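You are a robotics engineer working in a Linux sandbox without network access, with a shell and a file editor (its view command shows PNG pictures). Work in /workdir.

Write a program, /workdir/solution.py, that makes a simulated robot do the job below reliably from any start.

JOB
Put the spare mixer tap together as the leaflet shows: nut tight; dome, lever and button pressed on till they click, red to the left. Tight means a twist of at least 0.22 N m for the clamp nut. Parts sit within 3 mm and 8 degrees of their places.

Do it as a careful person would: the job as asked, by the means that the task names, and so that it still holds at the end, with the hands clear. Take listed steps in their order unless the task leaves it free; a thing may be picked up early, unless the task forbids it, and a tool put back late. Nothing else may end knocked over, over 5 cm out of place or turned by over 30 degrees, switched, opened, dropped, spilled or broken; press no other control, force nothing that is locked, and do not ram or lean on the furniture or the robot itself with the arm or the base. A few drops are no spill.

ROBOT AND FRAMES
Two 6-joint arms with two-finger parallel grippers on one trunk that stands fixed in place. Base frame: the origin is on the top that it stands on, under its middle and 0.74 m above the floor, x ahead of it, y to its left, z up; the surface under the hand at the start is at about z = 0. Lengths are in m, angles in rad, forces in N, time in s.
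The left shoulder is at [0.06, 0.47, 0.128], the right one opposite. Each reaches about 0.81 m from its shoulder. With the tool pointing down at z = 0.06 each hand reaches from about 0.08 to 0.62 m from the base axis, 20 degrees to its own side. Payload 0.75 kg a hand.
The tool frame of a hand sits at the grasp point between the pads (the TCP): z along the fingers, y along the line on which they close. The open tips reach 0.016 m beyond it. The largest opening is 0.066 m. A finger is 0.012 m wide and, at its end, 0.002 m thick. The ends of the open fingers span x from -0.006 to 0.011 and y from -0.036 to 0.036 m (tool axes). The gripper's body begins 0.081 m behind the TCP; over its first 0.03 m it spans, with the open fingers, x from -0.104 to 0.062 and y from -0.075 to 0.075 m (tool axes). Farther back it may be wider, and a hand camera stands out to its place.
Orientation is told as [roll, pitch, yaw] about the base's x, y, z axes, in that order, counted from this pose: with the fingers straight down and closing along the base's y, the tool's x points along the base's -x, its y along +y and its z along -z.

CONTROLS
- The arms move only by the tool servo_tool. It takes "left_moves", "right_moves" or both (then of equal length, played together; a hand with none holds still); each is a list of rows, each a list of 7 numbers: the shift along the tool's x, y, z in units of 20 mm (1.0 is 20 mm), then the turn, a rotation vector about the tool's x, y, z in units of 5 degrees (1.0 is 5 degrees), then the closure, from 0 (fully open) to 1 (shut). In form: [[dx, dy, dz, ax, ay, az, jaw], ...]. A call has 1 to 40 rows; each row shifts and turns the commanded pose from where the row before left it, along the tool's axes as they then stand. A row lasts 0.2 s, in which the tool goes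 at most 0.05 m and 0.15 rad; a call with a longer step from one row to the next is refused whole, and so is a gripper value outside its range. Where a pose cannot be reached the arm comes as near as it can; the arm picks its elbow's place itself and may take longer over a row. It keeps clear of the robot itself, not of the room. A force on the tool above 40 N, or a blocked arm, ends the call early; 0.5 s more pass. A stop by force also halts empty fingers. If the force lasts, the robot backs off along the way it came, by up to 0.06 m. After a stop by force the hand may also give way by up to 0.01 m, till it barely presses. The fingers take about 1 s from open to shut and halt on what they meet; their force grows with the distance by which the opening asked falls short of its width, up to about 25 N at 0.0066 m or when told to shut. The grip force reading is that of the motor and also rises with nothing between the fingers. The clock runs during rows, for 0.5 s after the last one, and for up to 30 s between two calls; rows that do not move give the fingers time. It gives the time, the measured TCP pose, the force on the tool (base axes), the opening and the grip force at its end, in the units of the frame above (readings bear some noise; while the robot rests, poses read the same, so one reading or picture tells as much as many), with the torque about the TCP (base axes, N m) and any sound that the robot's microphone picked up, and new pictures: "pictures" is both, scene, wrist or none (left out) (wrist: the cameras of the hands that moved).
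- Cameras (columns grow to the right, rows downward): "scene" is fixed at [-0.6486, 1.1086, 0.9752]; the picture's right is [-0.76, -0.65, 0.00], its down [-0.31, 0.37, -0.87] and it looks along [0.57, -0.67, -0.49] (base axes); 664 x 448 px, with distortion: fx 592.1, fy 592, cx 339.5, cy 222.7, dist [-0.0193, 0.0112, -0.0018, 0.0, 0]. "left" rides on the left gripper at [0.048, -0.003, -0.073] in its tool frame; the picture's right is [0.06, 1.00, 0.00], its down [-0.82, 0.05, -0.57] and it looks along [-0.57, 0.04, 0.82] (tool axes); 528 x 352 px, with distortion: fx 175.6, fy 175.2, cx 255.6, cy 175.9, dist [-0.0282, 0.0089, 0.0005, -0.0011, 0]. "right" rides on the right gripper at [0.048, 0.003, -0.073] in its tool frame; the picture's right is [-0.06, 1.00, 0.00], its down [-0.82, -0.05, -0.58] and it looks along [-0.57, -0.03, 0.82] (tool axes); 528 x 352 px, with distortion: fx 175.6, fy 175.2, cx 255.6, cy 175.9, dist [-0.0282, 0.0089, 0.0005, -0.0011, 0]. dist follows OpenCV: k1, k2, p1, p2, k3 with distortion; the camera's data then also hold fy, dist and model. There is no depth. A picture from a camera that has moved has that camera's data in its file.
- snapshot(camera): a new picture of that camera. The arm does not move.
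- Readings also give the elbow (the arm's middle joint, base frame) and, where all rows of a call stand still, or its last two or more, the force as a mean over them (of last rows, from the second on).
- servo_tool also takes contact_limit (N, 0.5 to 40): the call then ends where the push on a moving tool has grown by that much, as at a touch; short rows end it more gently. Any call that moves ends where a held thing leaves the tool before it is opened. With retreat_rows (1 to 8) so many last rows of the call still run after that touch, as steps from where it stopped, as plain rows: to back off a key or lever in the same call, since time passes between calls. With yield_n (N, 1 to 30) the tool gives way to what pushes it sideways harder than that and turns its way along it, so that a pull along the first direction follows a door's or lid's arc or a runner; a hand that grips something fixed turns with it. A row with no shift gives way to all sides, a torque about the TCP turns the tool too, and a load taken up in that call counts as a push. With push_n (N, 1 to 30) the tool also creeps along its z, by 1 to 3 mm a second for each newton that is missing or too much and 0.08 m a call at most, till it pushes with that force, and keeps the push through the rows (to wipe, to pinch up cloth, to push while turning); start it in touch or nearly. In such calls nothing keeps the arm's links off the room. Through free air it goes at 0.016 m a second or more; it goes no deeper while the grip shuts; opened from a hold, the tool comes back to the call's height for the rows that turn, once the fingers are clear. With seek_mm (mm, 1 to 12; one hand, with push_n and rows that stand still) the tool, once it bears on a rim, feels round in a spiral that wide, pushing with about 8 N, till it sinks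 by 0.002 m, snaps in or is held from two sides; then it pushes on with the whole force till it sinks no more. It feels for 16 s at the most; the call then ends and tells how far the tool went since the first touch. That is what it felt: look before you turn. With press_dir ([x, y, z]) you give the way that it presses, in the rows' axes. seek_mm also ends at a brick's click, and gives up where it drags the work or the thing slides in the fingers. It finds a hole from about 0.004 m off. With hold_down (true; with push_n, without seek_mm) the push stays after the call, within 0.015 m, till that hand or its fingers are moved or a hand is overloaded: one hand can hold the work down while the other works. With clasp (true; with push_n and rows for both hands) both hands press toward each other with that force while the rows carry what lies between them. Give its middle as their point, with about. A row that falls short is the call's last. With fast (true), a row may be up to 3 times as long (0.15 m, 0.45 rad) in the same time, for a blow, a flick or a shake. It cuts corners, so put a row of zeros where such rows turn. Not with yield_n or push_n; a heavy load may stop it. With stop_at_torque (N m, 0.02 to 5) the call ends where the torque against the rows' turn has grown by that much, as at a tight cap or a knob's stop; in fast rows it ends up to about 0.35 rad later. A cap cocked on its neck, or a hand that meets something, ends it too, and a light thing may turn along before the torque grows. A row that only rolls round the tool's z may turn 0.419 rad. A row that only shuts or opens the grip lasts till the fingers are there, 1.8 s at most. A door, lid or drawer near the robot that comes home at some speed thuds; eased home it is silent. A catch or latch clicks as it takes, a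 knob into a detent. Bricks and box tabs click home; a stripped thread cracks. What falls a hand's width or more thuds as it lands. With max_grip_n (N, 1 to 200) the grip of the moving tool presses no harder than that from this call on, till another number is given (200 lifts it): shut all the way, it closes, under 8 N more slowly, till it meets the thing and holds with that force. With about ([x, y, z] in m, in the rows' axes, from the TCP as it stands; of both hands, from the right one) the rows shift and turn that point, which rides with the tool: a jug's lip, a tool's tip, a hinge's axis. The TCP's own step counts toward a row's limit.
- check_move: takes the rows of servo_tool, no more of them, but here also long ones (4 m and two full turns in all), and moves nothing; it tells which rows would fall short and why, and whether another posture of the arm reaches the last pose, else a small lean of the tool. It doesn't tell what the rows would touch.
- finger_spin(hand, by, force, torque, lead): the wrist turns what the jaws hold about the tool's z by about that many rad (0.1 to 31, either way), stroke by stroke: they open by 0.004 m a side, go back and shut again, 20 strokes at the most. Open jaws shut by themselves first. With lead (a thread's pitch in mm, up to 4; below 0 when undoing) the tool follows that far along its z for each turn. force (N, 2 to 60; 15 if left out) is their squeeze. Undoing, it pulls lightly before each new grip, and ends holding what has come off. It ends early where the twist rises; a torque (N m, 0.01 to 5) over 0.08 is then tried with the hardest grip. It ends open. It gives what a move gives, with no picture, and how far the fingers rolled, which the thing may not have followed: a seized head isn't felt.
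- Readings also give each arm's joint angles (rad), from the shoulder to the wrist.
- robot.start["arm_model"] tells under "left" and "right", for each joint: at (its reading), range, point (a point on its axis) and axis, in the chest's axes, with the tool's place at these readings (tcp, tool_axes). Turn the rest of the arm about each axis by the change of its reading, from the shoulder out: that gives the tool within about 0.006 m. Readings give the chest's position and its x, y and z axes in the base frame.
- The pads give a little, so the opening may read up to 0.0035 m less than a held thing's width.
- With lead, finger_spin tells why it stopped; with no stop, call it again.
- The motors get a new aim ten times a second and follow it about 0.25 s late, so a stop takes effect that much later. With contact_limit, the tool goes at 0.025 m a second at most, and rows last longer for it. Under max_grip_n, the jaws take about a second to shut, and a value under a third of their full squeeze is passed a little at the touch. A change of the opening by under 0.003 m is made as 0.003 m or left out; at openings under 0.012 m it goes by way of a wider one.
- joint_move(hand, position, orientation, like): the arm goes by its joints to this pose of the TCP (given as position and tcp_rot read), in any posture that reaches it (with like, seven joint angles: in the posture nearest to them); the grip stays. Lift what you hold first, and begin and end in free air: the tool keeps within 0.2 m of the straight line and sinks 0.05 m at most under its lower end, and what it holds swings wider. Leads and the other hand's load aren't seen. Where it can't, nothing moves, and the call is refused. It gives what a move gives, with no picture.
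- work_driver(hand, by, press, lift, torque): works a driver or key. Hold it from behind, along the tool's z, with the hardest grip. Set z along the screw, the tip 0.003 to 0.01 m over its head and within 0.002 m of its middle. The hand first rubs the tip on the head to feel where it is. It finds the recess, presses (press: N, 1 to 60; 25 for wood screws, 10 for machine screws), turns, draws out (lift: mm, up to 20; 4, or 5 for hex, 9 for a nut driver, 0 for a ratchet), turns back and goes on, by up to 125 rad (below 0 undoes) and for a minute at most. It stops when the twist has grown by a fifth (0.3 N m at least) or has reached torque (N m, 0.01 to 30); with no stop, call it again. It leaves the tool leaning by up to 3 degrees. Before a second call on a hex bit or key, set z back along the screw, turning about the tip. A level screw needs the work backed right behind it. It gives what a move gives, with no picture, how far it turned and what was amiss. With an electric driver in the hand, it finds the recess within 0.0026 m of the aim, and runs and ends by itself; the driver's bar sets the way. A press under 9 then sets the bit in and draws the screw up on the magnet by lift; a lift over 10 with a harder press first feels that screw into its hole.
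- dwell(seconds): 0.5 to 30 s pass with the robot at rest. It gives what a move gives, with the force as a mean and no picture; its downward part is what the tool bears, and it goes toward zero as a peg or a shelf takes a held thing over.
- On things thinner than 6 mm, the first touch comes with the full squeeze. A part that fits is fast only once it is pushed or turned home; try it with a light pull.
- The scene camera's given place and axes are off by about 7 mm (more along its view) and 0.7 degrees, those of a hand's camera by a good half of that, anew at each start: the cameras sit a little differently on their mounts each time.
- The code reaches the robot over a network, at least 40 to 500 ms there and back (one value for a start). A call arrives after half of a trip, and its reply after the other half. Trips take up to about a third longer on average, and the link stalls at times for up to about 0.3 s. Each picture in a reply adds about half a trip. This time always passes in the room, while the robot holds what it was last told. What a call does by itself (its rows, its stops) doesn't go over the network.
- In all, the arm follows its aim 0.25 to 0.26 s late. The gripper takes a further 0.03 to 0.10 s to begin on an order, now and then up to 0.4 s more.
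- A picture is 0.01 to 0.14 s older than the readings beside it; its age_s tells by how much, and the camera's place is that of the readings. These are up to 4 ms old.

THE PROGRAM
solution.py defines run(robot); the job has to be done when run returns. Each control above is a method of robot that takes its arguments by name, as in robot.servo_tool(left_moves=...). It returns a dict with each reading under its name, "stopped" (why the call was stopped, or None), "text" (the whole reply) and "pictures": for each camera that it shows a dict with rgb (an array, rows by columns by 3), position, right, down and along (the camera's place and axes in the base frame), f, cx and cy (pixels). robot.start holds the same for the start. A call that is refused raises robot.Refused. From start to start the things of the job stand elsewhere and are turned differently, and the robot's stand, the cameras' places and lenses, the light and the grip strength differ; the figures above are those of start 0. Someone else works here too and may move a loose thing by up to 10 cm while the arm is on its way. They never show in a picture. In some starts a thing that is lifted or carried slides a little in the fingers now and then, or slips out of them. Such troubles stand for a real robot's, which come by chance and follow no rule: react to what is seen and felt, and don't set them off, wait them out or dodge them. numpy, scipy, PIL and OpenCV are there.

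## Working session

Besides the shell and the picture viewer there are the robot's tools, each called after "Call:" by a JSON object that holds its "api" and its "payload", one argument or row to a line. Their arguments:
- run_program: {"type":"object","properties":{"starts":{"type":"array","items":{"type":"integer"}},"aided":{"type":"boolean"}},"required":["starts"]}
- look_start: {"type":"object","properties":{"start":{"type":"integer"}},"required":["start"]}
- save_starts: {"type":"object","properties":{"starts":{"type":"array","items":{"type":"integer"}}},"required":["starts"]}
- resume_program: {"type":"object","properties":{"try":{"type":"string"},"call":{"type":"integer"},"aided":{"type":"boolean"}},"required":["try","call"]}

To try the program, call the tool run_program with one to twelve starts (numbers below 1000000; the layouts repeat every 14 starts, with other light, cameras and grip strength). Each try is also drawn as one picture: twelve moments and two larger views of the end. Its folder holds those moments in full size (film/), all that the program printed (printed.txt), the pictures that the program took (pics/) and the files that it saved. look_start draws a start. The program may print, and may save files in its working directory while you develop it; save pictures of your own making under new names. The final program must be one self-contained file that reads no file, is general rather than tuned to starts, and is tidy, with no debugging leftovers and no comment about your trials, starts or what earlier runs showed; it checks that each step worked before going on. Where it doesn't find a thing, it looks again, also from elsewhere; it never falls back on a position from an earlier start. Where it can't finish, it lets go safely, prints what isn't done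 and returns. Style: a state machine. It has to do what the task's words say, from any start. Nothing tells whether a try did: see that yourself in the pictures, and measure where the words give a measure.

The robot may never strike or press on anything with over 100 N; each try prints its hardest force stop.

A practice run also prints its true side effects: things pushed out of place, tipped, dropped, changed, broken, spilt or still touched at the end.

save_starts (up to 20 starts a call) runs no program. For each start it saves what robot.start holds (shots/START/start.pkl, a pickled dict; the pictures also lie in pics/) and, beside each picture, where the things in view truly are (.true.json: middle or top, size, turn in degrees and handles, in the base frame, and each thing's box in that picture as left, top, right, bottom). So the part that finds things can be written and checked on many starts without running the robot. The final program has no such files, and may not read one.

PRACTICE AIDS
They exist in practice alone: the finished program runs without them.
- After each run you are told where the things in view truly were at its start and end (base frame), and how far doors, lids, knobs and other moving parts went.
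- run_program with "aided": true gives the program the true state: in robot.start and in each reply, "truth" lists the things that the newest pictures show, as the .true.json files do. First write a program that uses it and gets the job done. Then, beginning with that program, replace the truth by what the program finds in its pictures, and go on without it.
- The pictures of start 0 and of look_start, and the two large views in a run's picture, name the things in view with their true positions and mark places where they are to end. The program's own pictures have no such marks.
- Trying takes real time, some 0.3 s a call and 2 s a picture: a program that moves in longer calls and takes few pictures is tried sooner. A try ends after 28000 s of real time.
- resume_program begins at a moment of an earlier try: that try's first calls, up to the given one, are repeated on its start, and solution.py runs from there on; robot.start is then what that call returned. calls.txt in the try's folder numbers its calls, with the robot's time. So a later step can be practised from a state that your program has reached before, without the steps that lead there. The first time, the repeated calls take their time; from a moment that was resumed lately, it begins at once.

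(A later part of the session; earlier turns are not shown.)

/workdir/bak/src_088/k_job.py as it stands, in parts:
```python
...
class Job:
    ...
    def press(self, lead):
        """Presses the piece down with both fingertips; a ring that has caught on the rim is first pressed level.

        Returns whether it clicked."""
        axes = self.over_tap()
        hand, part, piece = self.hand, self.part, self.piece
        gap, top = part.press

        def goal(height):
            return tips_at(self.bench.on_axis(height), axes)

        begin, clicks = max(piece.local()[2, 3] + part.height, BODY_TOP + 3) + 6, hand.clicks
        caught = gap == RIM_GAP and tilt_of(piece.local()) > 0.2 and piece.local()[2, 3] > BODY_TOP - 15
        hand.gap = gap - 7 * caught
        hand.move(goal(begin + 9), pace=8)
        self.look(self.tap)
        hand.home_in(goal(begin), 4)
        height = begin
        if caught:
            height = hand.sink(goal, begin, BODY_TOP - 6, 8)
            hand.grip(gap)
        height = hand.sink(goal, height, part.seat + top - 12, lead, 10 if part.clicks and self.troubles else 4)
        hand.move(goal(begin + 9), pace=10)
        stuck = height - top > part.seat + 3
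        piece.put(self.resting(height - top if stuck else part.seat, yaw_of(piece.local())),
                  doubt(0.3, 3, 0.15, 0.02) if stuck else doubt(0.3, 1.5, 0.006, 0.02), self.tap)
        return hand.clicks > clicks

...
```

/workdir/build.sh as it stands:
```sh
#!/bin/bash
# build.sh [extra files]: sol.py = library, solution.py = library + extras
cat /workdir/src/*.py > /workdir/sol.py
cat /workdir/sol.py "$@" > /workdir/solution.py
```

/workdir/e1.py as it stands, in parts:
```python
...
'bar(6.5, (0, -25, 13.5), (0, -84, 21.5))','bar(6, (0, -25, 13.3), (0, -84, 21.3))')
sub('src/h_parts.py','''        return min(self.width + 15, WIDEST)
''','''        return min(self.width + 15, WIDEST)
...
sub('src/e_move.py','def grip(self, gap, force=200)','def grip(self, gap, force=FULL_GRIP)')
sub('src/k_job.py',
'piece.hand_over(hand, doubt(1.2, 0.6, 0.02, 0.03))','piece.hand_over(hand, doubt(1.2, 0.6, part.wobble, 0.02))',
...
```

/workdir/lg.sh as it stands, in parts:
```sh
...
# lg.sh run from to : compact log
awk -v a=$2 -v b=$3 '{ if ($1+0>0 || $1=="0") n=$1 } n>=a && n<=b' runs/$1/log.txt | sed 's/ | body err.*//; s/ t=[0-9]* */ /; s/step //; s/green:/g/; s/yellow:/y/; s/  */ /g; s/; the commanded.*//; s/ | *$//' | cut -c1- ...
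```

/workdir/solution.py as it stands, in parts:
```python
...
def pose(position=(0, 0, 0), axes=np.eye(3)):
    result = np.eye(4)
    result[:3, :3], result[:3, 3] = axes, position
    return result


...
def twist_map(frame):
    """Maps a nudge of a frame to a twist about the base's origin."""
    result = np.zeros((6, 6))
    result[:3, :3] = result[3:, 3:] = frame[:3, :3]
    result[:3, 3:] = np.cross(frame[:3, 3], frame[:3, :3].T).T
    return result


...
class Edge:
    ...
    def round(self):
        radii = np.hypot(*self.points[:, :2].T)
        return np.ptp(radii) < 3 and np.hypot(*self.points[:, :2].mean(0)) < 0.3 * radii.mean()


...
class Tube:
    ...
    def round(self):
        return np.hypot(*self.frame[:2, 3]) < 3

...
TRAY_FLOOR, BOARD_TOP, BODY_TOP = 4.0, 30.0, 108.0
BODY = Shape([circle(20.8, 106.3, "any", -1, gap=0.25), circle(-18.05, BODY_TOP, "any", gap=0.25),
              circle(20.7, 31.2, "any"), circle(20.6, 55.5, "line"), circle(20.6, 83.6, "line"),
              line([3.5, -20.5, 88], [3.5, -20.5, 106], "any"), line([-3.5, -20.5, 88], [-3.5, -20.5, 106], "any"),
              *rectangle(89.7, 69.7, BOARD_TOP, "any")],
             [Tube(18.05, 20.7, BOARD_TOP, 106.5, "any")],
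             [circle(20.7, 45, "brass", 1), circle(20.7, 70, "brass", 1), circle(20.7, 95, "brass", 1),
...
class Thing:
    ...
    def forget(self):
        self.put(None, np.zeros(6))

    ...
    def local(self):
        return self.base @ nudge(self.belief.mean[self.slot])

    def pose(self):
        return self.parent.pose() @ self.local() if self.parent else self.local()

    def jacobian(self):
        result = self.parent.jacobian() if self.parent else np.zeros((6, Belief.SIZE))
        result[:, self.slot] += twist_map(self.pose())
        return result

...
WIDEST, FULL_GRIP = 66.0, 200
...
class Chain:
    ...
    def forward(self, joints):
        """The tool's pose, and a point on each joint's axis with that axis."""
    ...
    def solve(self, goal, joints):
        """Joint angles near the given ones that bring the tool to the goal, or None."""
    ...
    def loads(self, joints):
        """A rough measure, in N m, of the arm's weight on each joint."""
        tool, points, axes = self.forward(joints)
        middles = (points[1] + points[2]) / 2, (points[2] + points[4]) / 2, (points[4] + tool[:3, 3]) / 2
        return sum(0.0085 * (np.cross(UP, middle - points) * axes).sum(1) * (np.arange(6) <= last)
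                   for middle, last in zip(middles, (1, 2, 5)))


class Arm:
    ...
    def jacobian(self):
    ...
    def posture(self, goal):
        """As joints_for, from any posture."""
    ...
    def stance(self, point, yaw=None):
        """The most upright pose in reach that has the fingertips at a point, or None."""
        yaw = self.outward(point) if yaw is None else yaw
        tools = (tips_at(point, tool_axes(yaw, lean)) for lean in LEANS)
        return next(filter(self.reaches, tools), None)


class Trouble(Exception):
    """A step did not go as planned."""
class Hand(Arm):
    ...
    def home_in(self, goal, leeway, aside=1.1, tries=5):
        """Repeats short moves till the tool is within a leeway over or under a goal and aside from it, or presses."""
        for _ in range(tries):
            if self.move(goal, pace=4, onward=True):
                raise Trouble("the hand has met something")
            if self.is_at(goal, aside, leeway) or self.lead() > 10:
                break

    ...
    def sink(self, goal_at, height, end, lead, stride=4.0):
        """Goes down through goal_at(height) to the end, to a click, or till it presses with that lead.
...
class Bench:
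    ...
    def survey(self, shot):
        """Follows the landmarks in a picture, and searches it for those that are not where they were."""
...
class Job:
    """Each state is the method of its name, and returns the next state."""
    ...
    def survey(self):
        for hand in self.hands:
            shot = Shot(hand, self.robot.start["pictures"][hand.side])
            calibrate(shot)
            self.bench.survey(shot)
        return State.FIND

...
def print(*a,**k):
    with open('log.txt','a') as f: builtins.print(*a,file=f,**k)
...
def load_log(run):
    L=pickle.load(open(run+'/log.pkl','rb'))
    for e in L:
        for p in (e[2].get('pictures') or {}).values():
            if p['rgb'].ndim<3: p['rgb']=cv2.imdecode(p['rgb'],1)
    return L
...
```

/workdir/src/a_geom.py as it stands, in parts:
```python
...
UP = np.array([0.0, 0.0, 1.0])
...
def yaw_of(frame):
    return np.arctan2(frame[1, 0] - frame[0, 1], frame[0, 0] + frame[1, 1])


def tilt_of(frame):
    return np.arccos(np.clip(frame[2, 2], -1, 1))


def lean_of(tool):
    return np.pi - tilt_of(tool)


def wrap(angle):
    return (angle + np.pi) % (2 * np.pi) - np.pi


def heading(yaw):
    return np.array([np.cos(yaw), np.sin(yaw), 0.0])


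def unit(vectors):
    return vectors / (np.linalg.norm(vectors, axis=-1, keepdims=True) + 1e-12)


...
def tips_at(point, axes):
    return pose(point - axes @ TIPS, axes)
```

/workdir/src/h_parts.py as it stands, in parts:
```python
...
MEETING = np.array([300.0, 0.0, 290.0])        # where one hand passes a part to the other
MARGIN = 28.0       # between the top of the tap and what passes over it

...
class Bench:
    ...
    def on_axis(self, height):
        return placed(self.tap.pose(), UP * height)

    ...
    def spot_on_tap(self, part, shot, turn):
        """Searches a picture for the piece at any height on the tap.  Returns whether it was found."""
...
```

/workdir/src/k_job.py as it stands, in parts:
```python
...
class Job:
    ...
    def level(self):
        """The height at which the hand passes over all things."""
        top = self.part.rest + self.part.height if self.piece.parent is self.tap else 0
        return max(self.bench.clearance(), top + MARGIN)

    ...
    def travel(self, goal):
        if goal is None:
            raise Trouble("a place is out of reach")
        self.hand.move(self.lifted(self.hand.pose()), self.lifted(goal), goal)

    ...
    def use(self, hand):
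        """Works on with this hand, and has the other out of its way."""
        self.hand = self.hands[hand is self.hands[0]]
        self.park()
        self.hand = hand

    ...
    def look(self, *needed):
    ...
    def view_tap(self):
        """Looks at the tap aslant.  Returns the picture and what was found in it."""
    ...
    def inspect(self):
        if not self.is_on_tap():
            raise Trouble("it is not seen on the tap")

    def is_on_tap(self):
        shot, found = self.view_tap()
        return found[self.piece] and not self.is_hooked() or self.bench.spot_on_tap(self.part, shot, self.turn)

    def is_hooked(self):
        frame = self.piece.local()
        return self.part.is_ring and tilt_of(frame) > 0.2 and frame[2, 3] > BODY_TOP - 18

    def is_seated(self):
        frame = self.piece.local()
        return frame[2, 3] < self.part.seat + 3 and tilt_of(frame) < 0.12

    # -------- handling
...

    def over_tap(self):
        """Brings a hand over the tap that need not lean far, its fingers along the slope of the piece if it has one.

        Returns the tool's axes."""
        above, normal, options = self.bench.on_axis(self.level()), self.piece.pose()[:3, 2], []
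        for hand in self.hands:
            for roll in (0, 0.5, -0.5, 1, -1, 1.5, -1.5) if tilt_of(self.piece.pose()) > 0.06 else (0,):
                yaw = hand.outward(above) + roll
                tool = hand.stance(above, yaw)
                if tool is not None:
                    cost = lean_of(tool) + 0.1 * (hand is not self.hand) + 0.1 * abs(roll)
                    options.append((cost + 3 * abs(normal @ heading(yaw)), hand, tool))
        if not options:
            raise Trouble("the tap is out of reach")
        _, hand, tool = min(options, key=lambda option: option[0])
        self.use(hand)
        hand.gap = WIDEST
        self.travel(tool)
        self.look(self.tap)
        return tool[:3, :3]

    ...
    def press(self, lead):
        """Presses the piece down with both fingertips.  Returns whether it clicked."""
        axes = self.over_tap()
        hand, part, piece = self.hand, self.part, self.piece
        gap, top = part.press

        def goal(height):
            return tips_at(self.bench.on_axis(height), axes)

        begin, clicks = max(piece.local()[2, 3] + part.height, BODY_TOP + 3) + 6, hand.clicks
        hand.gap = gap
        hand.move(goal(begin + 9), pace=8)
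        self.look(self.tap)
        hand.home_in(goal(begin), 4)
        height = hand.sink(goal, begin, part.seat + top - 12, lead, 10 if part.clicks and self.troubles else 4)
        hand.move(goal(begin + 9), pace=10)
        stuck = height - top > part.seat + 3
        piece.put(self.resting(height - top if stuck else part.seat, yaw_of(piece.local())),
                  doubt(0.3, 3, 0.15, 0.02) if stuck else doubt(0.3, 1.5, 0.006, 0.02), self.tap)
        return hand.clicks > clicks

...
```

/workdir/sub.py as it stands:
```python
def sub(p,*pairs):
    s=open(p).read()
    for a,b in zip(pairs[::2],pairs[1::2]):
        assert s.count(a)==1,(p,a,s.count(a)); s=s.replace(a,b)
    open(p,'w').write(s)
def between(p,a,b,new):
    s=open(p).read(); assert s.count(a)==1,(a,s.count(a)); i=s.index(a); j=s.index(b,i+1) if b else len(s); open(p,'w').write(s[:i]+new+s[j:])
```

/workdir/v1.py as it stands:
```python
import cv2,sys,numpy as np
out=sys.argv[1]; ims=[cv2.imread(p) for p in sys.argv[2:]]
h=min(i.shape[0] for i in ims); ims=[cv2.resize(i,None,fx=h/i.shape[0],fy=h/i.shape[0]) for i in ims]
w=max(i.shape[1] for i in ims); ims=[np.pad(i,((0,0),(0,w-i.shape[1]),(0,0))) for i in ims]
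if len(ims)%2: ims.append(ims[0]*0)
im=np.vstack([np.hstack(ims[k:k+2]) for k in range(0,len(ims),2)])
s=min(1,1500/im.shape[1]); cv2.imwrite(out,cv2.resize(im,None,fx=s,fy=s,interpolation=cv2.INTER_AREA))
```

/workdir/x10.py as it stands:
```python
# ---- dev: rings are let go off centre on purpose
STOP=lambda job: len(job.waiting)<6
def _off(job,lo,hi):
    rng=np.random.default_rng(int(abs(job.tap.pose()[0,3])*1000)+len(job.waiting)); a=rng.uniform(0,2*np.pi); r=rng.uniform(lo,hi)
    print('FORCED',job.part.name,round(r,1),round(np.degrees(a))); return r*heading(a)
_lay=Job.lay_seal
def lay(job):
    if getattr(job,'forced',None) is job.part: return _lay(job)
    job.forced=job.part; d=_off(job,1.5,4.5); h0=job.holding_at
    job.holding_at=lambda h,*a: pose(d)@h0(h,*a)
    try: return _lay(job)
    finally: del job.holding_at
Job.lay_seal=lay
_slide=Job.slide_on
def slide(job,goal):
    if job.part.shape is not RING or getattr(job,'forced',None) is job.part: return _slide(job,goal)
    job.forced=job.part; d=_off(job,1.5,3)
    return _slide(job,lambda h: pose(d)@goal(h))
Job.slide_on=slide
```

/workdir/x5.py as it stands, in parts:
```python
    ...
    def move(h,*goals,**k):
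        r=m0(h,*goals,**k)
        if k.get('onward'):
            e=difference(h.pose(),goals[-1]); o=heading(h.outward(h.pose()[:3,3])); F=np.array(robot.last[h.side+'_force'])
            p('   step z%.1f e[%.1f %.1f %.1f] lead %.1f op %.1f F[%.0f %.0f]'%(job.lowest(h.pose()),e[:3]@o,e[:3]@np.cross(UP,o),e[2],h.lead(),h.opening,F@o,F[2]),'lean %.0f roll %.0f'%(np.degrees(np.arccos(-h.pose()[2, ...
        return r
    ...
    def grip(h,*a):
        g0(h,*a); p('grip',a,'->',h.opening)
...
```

```bash
cd /workdir && ls runs/089_start1/film; python3 v1.py v/a.png runs/089_start1/o_043.jpg runs/089_start1/o_046.jpg runs/089_start1/o_051.jpg runs/089_start1/film/02_*.png; python3 - <<'E'
from solution import *
L=load_log('runs/089_start1')
for n in range(41,53):
    name,k,r,_=L[n]
    print(n,name,[ (a,len(v)) for a,v in k.items() if 'moves' in a],r.get('time_s'),r.get('left_position'),r.get('right_position'),r.get('right_tcp_rot'),r.get('right_force'),r.get('left_force'))
E
```

```text
00_0s.png
01_55s.png
02_88s.png
03_158s.png
04_258s.png
05_368s.png
06_580s.png
07_758s.png
08_942s.png
09_1163s.png
10_1362s.png
11_1627s.png
41 servo_tool [('left_moves', 5)] 78.8 [0.2707, -0.0188, 0.1592] [0.2314, -0.2892, 0.2261] [0.009, 0.005, 0.588] [-0.3, 0.5, 0.4] [-6.7, 12.8, -6.4]
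42 servo_tool [('left_moves', 10)] 81.5 [0.2626, 0.0569, 0.154] [0.2314, -0.2892, 0.2262] [0.009, 0.005, 0.588] [-0.3, 0.4, -0.5] [2.8, -6.2, 1.3]
43 servo_tool [('left_moves', 1)] 82.4 [0.2626, 0.0569, 0.1541] [0.2314, -0.2892, 0.2262] [0.009, 0.005, 0.588] [-0.4, -0.7, -0.2] [2.2, -6.3, 0.7]
44 servo_tool [('left_moves', 16)] 88.3 [0.2302, 0.2971, 0.2292] [0.2314, -0.2892, 0.2262] [0.009, 0.005, 0.588] [0.1, -0.4, -0.1] [-0.2, -0.2, -1.8]
45 servo_tool [('right_moves', 19)] 92.8 [0.2302, 0.2971, 0.2296] [0.289, 0.0061, 0.1245] [-0.063, -0.001, -0.372] [-12.3, -29.5, -2.3] [0.4, -0.9, -2.3]
46 servo_tool [('right_moves', 1)] 93.7 [0.2302, 0.2971, 0.2296] [0.289, 0.0062, 0.1245] [-0.063, -0.001, -0.372] [-11.1, -27.4, -2.3] [0.8, -1.5, -0.9]
47 servo_tool [('right_moves', 1)] 94.9 [0.2302, 0.2971, 0.2297] [0.2891, 0.0063, 0.1245] [-0.063, -0.001, -0.372] [-10.3, -25.6, -1.1] [0.8, -0.6, -0.5]
48 servo_tool [('right_moves', 3)] 96.2 [0.2301, 0.2971, 0.2301] [0.2891, 0.0061, 0.1246] [-0.065, -0.007, -0.37] [0.6, 1.1, 1.8] [0.3, -0.8, -1.0]
49 servo_tool [('right_moves', 3)] 97.5 [0.2301, 0.2971, 0.2301] [0.2891, 0.0059, 0.1246] [-0.065, -0.011, -0.37] [1.6, 3.6, 1.1] [0.6, -1.3, -1.4]
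50 servo_tool [('right_moves', 19)] 102.1 [0.2301, 0.2972, 0.2303] [0.2593, -0.0455, 0.1294] [0.0, 0.028, 1.105] [6.5, 10.3, 5.2] [0.6, -0.7, -0.8]
51 servo_tool [('right_moves', 1)] 103.0 [0.2301, 0.2972, 0.2303] [0.2593, -0.0455, 0.1294] [0.0, 0.028, 1.105] [6.7, 10.3, 4.6] [0.8, -2.0, -0.4]
52 servo_tool [('right_moves', 16)] 107.3 [0.2301, 0.2972, 0.2305] [0.2242, -0.2931, 0.2155] [0.005, 0.03, 0.601] [0.2, 2.0, -1.7] [-0.1, -0.9, -0.2]
```

View /workdir/v/a.png

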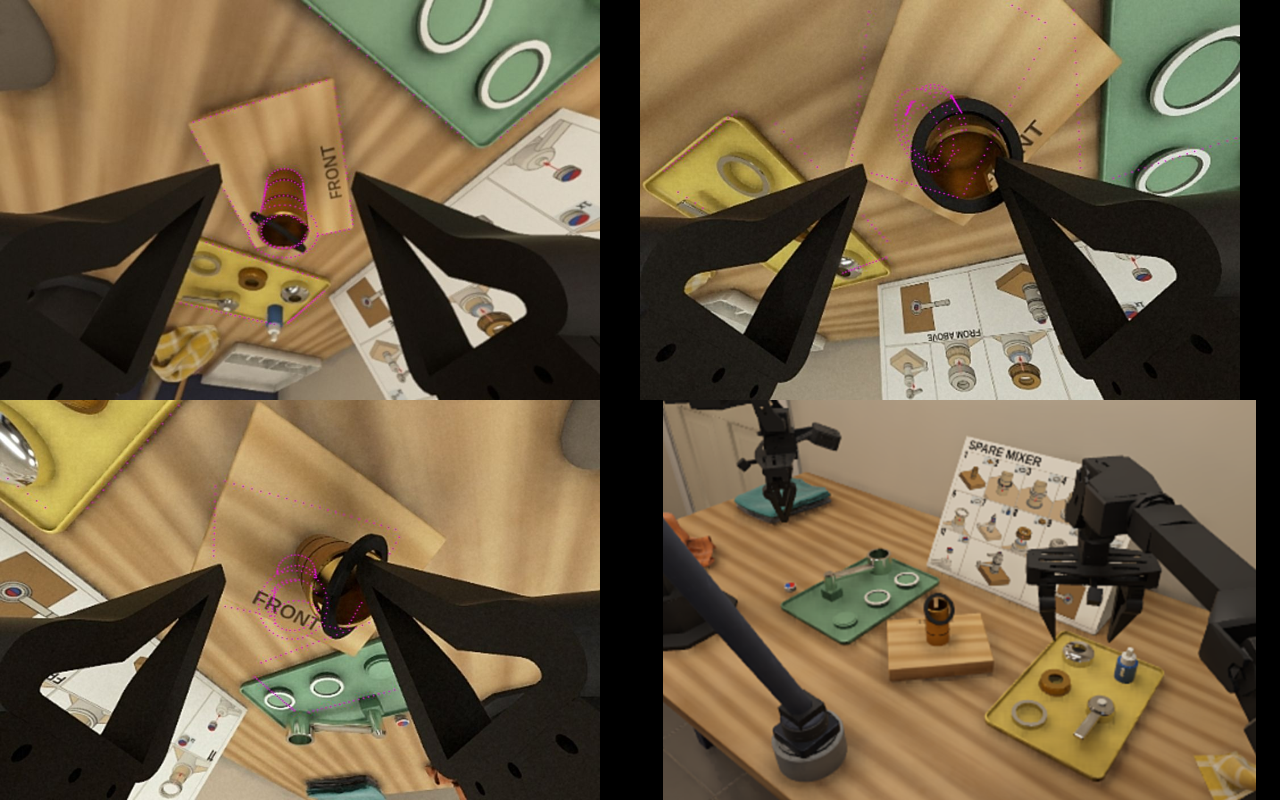

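```bash
cd /workdir && head -14 runs/089_start1/log.txt | cut -c1-150; cat > t41.py <<'E'
import sys,glob
from solution import *
import solution as S
class R: 
    Refused=Exception
for d in sorted(glob.glob('shots/*'),key=lambda s:int(s.split('/')[1])):
    st=pickle.load(open(d+'/start.pkl','rb')); r=R(); r.start=st
    job=Job(r); job.survey(); out=[]
    for h in job.hands:
        g=h.stance(np.array([320.,0,139]))
        j=h.posture(g); e=(g-h.chain.forward(j)[0])[:3,3]
        j0,l0=h.joints,h.loads; h.joints,h.loads=j,h.chain.loads(j)
        J=np.linalg.solve(twist_map(pose(g[:3,3])),h.jacobian()); sd=np.sqrt(np.diag(J@h.belief.cov@J.T))[:3]
        out.append(f'{e.round(0)} sd{sd.round(0)}')
    print(d,[t.known for t in job.bench.landmarks],*out)
E
python3 t41.py
```

```text
0 t=0 == base seal SURVEY
0 t=0 look l   |  | 
0 t=0 search [(0.83, 328, 241, 93), (0.57, 403, 246, -86)]
0 t=0 search [(0.39, 408, -286, 8), (0.16, 323, -183, 11)]
0 t=0 search [(1.07, 304, 1, 137), (0.48, 310, -26, 154), (0.01, 318, 178, -100)]
0 t=0 look r body:0.5  |  | 
0 t=0 search [(0.74, 356, -281, -87), (0.51, 396, -311, 2)]
0 t=0 == base seal FIND
3 t=12 look l green:1.0 body:0.98  |  | 
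3 t=12 search [(0.89, 424, 198, 0), (0.84, 336, 198, 0), (0.72, 445, 293, 0)]
5 t=16 look l green:0.96 body:0.87  |  | 
5 t=16 search [(1.31, 249, 199, 0), (0.88, 426, 197, 0), (0.88, 338, 197, 0)]
5 t=16 == base seal PICK
9 t=24 look l green:0.85 body:0.88 seal:0.74  | seal err [ 0.5  2.3 -0.6] y91 true z12 tilt0 | 
shots/0 [True, True, True] [10.  8. -1.] sd[7. 6. 7.] [ 6. -7.  1.] sd[7. 5. 9.]
shots/1 [True, True, True] [-1. -1. -0.] sd[14.  9. 11.] [ 2. -7. 21.] sd[15. 10. 15.]
shots/2 [True, True, True] [-12. -10.  -3.] sd[7. 5. 6.] [-7. -2.  2.] sd[7. 5. 8.]
shots/3 [True, True, True] [  8.  -1. -22.] sd[15. 10. 13.] [ 1. -8.  8.] sd[14. 10. 13.]
shots/4 [True, True, True] [ 7.  2. -7.] sd[8. 6. 8.] [3. 2. 3.] sd[ 8.  6. 14.]
shots/5 [True, True, True] [3. 8. 2.] sd[8. 6. 9.] [ 7.  2. -2.] sd[ 8.  6. 12.]
shots/6 [True, True, True] [-5.  3.  1.] sd[ 8.  6. 10.] [-6. -8.  8.] sd[8. 6. 9.]
shots/7 [True, True, True] [ 7.  4. -2.] sd[8. 6. 4.] [10.  2. -6.] sd[ 8.  6. 16.]
shots/8 [True, True, True] [2. 3. 1.] sd[8. 6. 5.] [-4.  2.  9.] sd[ 8.  6. 14.]
shots/9 [True, True, True] [ 3. -0. -6.] sd[8. 6. 6.] [ 5.  0. -8.] sd[ 8.  6. 12.]
shots/10 [True, True, True] [-2. -3. -6.] sd[ 8.  6. 10.] [ 4.  0. -5.] sd[8. 6. 9.]
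shots/11 [True, True, True] [  4.  -5. -14.] sd[15. 10. 10.] [-2. -4. 13.] sd[14. 10. 17.]
shots/12 [True, True, True] [-2. -3.  1.] sd[ 8.  6. 10.] [-3. -4.  2.] sd[8. 6. 9.]
shots/13 [True, True, True] [ 1. 10.  2.] sd[8. 6. 4.] [-9. -7.  3.] sd[ 8.  6. 14.]
shots/14 [True, True, True] [ 2. 11.  6.] sd[8. 6. 9.] [-3.  0. -1.] sd[ 8.  6. 13.]
shots/15 [True, True, True] [-12.  -6.   2.] sd[ 8.  6. 10.] [ 2. -2.  1.] sd[8. 6. 9.]
shots/16 [True, True, True] [-9. -6.  0.] sd[ 8.  6. 10.] [-3. -1.  6.] sd[ 8.  6. 13.]
shots/17 [True, True, False] [ 10.  -4. -16.] sd[15. 10. 10.] [-3. -9. 29.] sd[15. 10. 16.]
shots/18 [True, True, True] [ 7.  3. -5.] sd[8. 6. 7.] [2. 3. 1.] sd[ 8.  6. 13.]
shots/19 [True, True, True] [2. 8. 1.] sd[8. 6. 3.] [7. 0. 1.] sd[ 8.  6. 17.]
shots/20 [True, True, True] [-2.  5.  1.] sd[8. 6. 5.] [-4. -8. 10.] sd[ 8.  5. 13.]
shots/21 [True, True, True] [ 6.  3. -4.] sd[8. 6. 7.] [10.  2. -4.] sd[ 8.  6. 12.]
shots/22 [True, True, True] [1. 4. 0.] sd[8. 6. 9.] [-6.  4.  5.] sd[ 8.  6. 13.]
shots/23 [True, True, True] [10.  6. -4.] sd[14. 10. 12.] [12. -4. -7.] sd[14. 10. 14.]
shots/24 [True, True, True] [-4. -5. -6.] sd[8. 6. 4.] [-1. -0. -2.] sd[ 7.  5. 10.]
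shots/25 [True, True, True] [ 2. -7. -2.] sd[8. 6. 4.] [ 7. -2.  6.] sd[ 7.  6. 15.]
shots/26 [True, True, True] [-2. -6. -3.] sd[8. 6. 7.] [-2. -7.  8.] sd[ 8.  6. 16.]
shots/27 [True, True, True] [3. 9. 3.] sd[8. 6. 7.] [-8. -8.  6.] sd[ 8.  6. 12.]
shots/28 [True, True, True] [-4.  3.  1.] sd[8. 6. 8.] [-3. -7.  4.] sd[ 8.  6. 10.]
shots/29 [True, True, True] [-10.  -7.  -2.] sd[7. 5. 8.] [ 3. -3.  4.] sd[7. 6. 7.]
shots/30 [False, True, True] [-11.  -3.   5.] sd[ 8.  6. 11.] [-7.  3.  1.] sd[ 8.  6. 11.]
shots/31 [True, True, True] [ 10.  -4. -16.] sd[15. 10.  9.] [ 1. -8.  7.] sd[14. 10. 14.]
shots/32 [True, True, True] [ 7.  3. -5.] sd[8. 6. 9.] [2. 3. 2.] sd[ 8.  6. 12.]
shots/33 [True, True, True] [-0.  5. -1.] sd[8. 6. 8.] [ 8. -1.  5.] sd[ 8.  7. 17.]
```

```bash
cd /workdir && sed -n '/FORCED lower/,/^193.*ON TAP/p' runs/089_start0/log.txt | cut -c1-170 | sed 's/| body err.*//'; sed -n '/FORCED lower/,/^216.*ON TAP/p' runs/089_start2/log.txt | cut -c1-170 | sed 's/| body err.*//'
```

```text
FORCED lower bearing ring 1.6 134
167 t=295    step z110.9 e[-0.2 -0.4 0.0] lead -5.9 op 52.2 F[24 5] lean 5 roll -0 
168 t=297    step z108.3 e[-0.9 -0.3 2.4] lead -3.5 op 52.2 F[-12 -8] lean 5 roll -0 
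169 t=298    step z106.3 e[0.5 0.5 2.0] lead -1.4 op 52.2 F[4 -1] lean 5 roll -0 
170 t=300    step z104.4 e[1.0 0.2 2.1] lead 0.7 op 52.2 F[10 3] lean 5 roll -0 
171 t=301    step z99.0 e[0.7 0.5 -1.4] lead -0.7 op 52.2 F[1 -1] lean 6 roll -0 
172 t=303    step z96.7 e[1.0 0.4 9.8] lead 9.2 op 52.2 F[-5 1] lean 6 roll 0 
173 t=305    step z96.6 e[1.1 0.4 3.9] lead 13.2 op 52.2 F[13 10] lean 6 roll 0 
174 t=306 grip (66,) -> 65.9
177 t=312 look l green:1.0 yellow:0.94 body:0.67 ring:0.61 ON [ 0.1  0.1 95.6] y139.7 t0.0 | ring err [-6.5  1.5  6. ] y91 true z90 tilt20 
177 t=312 == lower bearing ring FASTEN
179 t=315 look l yellow:0.94 body:0.6 ring:0.86 ON [ -0.1   0.2 102.1] y139.7 t17.2 | ring err [-6.2  1.4 12.6] y90 true z90 tilt20 
181 t=317 look l yellow:0.98 body:0.65 ring:0.86 ON [ -0.    0.3 102.2] y139.7 t17.8 | ring err [-6.2  1.2 12.6] y90 true z90 tilt20 
182 t=319    step z118.7 e[-0.2 -0.2 1.3] lead -6.3 op 46.1 F[25 6] lean 5 roll 0 
183 t=320    step z118.1 e[-1.4 -0.1 4.7] lead -1.7 op 46.1 F[3 1] lean 5 roll 0 
184 t=322    step z116.5 e[0.5 0.8 2.5] lead 0.8 op 46.1 F[-9 -3] lean 5 roll 0 
185 t=323    step z111.8 e[0.1 -1.3 -0.8] lead -0.0 op 46.1 F[-21 -7] lean 5 roll 0 
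186 t=326    step z109.9 e[0.6 -0.5 10.2] lead 10.3 op 46.1 F[-20 -2] lean 6 roll 0 
187 t=327    step z109.8 e[1.1 -0.5 3.9] lead 14.3 op 46.1 F[-15 2] lean 5 roll 0 
188 t=328    step z109.7 e[1.2 -0.5 3.9] lead 18.2 op 46.1 F[3 11] lean 6 roll 0 
189 t=330    step z109.6 e[0.8 -0.4 3.9] lead 22.2 op 46.1 F[4 12] lean 6 roll -0 
190 t=332 == lower bearing ring CHECK
193 t=336 look l green:1.0 yellow:0.96 body:0.7 ring:0.86 ON [ -0.2   0.1 102.4] y139.7 t17.5 | ring err [-7.7  1.6 12.9] y90 true z90 tilt19 
193 t=336 ON TAP? True (array([ -0.08,   1.11, 101.28]), 19)
FORCED lower bearing ring 2.0 151
188 t=382    step z107.0 e[-0.2 -1.3 -3.6] lead -0.0 op 52.0 F[2 -2] lean 10 roll 0 
189 t=384    step z110.4 e[-0.4 -1.4 -0.2] lead -0.2 op 52.0 F[14 3] lean 10 roll -0 
190 t=385    step z110.0 e[0.3 0.8 -0.6] lead -0.8 op 52.0 F[17 4] lean 10 roll -0 
191 t=387    step z109.8 e[0.9 1.2 -0.8] lead -1.5 op 52.0 F[20 4] lean 10 roll -0 
192 t=388    step z109.9 e[-0.1 0.9 -0.7] lead -2.2 op 52.0 F[20 4] lean 10 roll -0 
193 t=390    step z107.2 e[-0.2 0.1 1.6] lead -0.6 op 52.0 F[20 4] lean 10 roll -0 
194 t=392    step z98.7 e[0.5 0.9 3.5] lead 2.9 op 52.0 F[-9 -6] lean 11 roll -0 
195 t=394    step z99.0 e[0.3 0.9 4.3] lead 7.1 op 52.0 F[-11 -5] lean 11 roll -0 
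196 t=395    step z98.7 e[0.5 1.0 3.7] lead 10.8 op 52.0 F[14 6] lean 10 roll -0 
197 t=397    step z96.5 e[0.7 0.7 1.8] lead 12.6 op 52.0 F[-13 -4] lean 10 roll -0 
198 t=398 grip (66,) -> 66.10000000000001
201 t=403 look l green:1.0 yellow:0.77 body:0.74 ring:0.6 ON [-0.1 -0.1 94.9] y-63.6 t0.1 | ring err [-4.3 -5.7  6.3] y89 true z89 tilt21 
201 t=403 == lower bearing ring FASTEN
203 t=407 look l yellow:0.88 body:0.59 ring:0.87 ON [ -0.4   0.7 102.1] y-63.6 t16.5 | ring err [-5.1 -5.4 13.5] y88 true z89 tilt21 
205 t=410 look l yellow:0.91 body:0.59 ring:0.87 ON [ -0.4   0.6 102.2] y-63.6 t16.8 | ring err [-5.1 -5.4 13.6] y88 true z89 tilt21 
206 t=412    step z116.8 e[-0.6 -0.6 -0.7] lead 1.3 op 46.1 F[-12 -6] lean 5 roll -0 
207 t=414    step z114.1 e[0.1 -0.4 0.7] lead 1.9 op 46.1 F[-18 -7] lean 5 roll -0 
208 t=417    step z107.2 e[0.6 1.8 5.1] lead 7.0 op 46.1 F[16 9] lean 6 roll -0 
209 t=418    step z107.2 e[0.1 1.8 4.0] lead 11.0 op 46.3 F[-4 2] lean 5 roll 0 
210 t=420    step z106.9 e[0.3 1.7 3.7] lead 14.6 op 46.3 F[20 15] lean 6 roll -0 
211 t=421    step z106.9 e[0.3 1.6 4.0] lead 18.6 op 46.3 F[-20 -0] lean 5 roll 0 
212 t=423    step z106.7 e[0.5 1.5 3.8] lead 22.4 op 46.3 F[-6 9] lean 5 roll -0 
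213 t=425 == lower bearing ring CHECK
216 t=430 look l green:1.0 yellow:0.91 body:0.68 ring:0.91 ON [ -0.4   0.  101.4] y-63.6 t21.5 | ring err [-4.7 -5.9 13.8] y84 true z88 tilt22 
216 t=430 ON TAP? True (array([ -0.76,  -0.48, 100.98]), 21)
```

```bash
cd /workdir && grep -n "def tool_axes" -A6 src/a_geom.py && python3 - <<'E'
from sub import *
between('src/k_job.py','    def is_on_tap(self):','    def is_seated(self):','''    def is_on_tap(self):
        """Looks for the piece on the tap.  A ring that is not down may hang in any way, and is searched for."""
        shot, found = self.view_tap()
        followed = found[self.piece] and (self.is_seated() or not self.part.is_ring)
        return followed or self.bench.spot_on_tap(self.part, shot, self.turn)

    def slant_on_rim(self):
        """The tilt of a ring that hangs on the tap's rim; nought for any other piece."""
        frame = self.piece.local()
        return tilt_of(frame) if self.part.is_ring and frame[2, 3] > BODY_TOP - 18 else 0.0

''')
between('src/k_job.py','    def over_tap(self):','        gap, top = part.press','''    def over_tap(self, spare=0.0):
        """Brings a hand over the tap that need not lean far, its fingers along the slope of the piece if it has one.

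        It has that much reach to spare there.  Returns the tool's axes."""
        above, normal, options = self.bench.on_axis(self.level()), self.piece.pose()[:3, 2], []
        for hand in self.hands:
            outward = hand.outward(above)
            for roll in (0, 0.5, -0.5, 1, -1, 1.5, -1.5) if tilt_of(self.piece.pose()) > 0.06 else (0,):
                tool = hand.stance(above + spare * heading(outward), outward + roll)
                if tool is not None:
                    cost = lean_of(tool) + 0.1 * (hand is not self.hand) + 0.1 * abs(roll)
                    options.append((cost + 3 * abs(normal @ heading(outward + roll)), hand, tool[:3, :3]))
        if not options:
            raise Trouble("the tap is out of reach")
        _, hand, axes = min(options, key=lambda option: option[0])
        hand.gap = WIDEST
        if hand is not self.hand:       # it first finds from well above how far it is from its readings
            self.use(hand)
            self.travel(hand.stance(above + 50 * UP - 50 * heading(hand.outward(above))))
            self.look()
        self.travel(tips_at(self.bench.on_axis(self.level()), axes))
        self.look(self.tap)
        return axes

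    def unhook(self):
        """Draws the high side of a ring that hangs steeply out to the rim, with the shut fingers in its hole."""
        for _ in range(3):
            if self.slant_on_rim() < STEEP:
                return
            axes = self.over_tap(25)
            hand, low = self.hand, unit(self.piece.pose()[:3, 2] * [1, 1, 0])

            def goal(aside, height):
                return tips_at(self.bench.on_axis(BODY_TOP + height) + aside * low, axes)

            hand.gap = 0
            hand.move(goal(14, 20), pace=8)
            self.look(self.tap)
            hand.home_in(goal(14, 2), 1.2)
            for aside in (2, -9, -16, -20):
                hand.move(goal(aside, 1.5), pace=3, onward=True)
            hand.move(goal(-13, 6), goal(-13, 20), pace=4)
            self.piece.forget()
            self.inspect()
        if self.slant_on_rim() > 1.3 * STEEP:
            raise Trouble("it hangs on the rim")

    def press(self, lead):
        """Presses the piece down with both fingertips; a ring that has caught on the rim is first pressed level.

        Returns whether it clicked."""
        axes = self.over_tap()
        hand, part, piece = self.hand, self.part, self.piece
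''')
sub('src/k_job.py','''        hand.gap = gap
''','''        caught = self.slant_on_rim() > 0.2
        hand.gap = gap - 7 * caught
''','''        height = hand.sink(goal, begin, part''','''        height = begin
        if caught:
            height = hand.sink(goal, begin, BODY_TOP - 6, 8)
            hand.grip(gap)
        height = hand.sink(goal, height, part''')
sub('src/h_parts.py','''MARGIN = 28.0 ''','''STEEP = 0.42        # a ring that hangs on the rim with more tilt than this cannot be pressed level
MARGIN = 28.0 ''')
E
./build.sh dev.py x5.py x10.py
cat > t42.py <<'E'
import sys,glob
from solution import *
import solution as S
class R: 
    Refused=Exception
s0=S.search
for d in sorted(glob.glob('shots/*'),key=lambda s:int(s.split('/')[1])):
    st=pickle.load(open(d+'/start.pkl','rb')); r=R(); r.start=st; out=[]
    T=[t for f in glob.glob(d+'/**/*.true.json',recursive=True) for t in (lambda j: j if isinstance(j,list) else j.get('things',j))(__import__('json').load(open(f))) if t['name']=='tap body']
    c=np.array(T[0]['centre'])*1e3
    def search(shape,*a):
        r=s0(shape,*a)
        if shape is BODY: out.extend(f"{s:.2f}{'T' if np.linalg.norm(f[:2,3]-c[:2])<25 and abs(wrap(yaw_of(f)-np.radians(T[0]['yaw'])))<.3 else 'F'}" for s,f in r); out.append('|')
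        return r
    S.search=search
    job=Job(r); job.tap.score=9; job.survey(); print(d,*out)
E
python3 t42.py
```

```text
100:def tool_axes(yaw, lean):
101-    """Fingers down, leaning their tips toward the heading yaw and closing across it."""
102-    return rotation(UP * yaw) @ rotation([0, -lean, 0]) @ FINGERS_DOWN
103-
104-
105-def tool_yaw(tool):
106-    return np.arctan2(-tool[0, 1], tool[1, 1])
shots/0 0.97T 0.50F 0.01F | 0.94T 0.54F |
shots/1 1.08T 0.48F 0.02F | 0.65T 0.35F |
shots/2 0.98T 0.56F | 0.87T 0.53T |
shots/3 0.75T 0.34F -0.02F | 0.98T 0.51F 0.19F |
shots/4 0.98T 0.66F | 1.12T 0.50F 0.40F |
shots/5 1.13T 0.70F 0.33F | 1.06T 0.34F 0.26F |
shots/6 1.12T 0.62F | 1.04T |
shots/7 0.89T 0.30F | 1.20T 0.52F 0.03F |
shots/8 1.01T 0.27F 0.26F | 1.19T 0.67F |
shots/9 1.04T 0.48F 0.27F | 1.16T 0.55F 0.32F |
shots/10 1.17T 0.69F 0.08F | 0.92T 0.56F -0.11F |
shots/11 0.62T 0.32F | 1.09T 0.69F |
shots/12 0.89T 0.45F 0.05F | 1.23T 0.59F 0.24F |
shots/13 1.06T 0.51F 0.35F | 1.07T 0.59T |
shots/14 0.92T 0.54F 0.07F | 1.04T 0.50F 0.38F |
shots/15 1.17T 0.51F 0.07F | 1.03T 0.53F 0.33F |
shots/16 0.95T 0.60F 0.05F | 1.18T 0.72F |
shots/17 0.68T 0.28F | 0.50T 0.35F |
shots/18 1.01T 0.63F | 1.06T 0.40F |
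shots/19 0.82T | 1.04T 0.37F 0.24F |
shots/20 0.97T -0.11F | 1.15T 0.45F |
shots/21 1.01T 0.62F 0.24F | 1.14T 0.48F |
shots/22 1.06T 0.63F | 1.22T 0.53F 0.43F |
shots/23 1.07T 0.69F 0.18F | 0.96T 0.51F |
shots/24 1.01T 0.33F 0.21F | 1.12T 0.60F 0.40F |
shots/25 0.87T 0.33F 0.25F | 1.16T 0.71F 0.10F |
shots/26 1.09T 0.40F -0.13F | 1.17T 0.55F 0.37F |
shots/27 0.81T 0.35F 0.32F | 1.03T 0.44F 0.28F |
shots/28 1.13T 0.44F 0.35F | 0.98T 0.53F 0.30F |
shots/29 0.93T 0.42F -0.17F | 1.03T 0.25F -0.14F |
shots/30 0.96T 0.48F 0.05F | 1.08T 0.53F 0.35F |
shots/31 0.57T | 0.99T 0.50F |
shots/32 1.12T 0.68F 0.03F | 1.14T 0.47F |
shots/33 1.15T 0.70F 0.38F | 0.50T |
```

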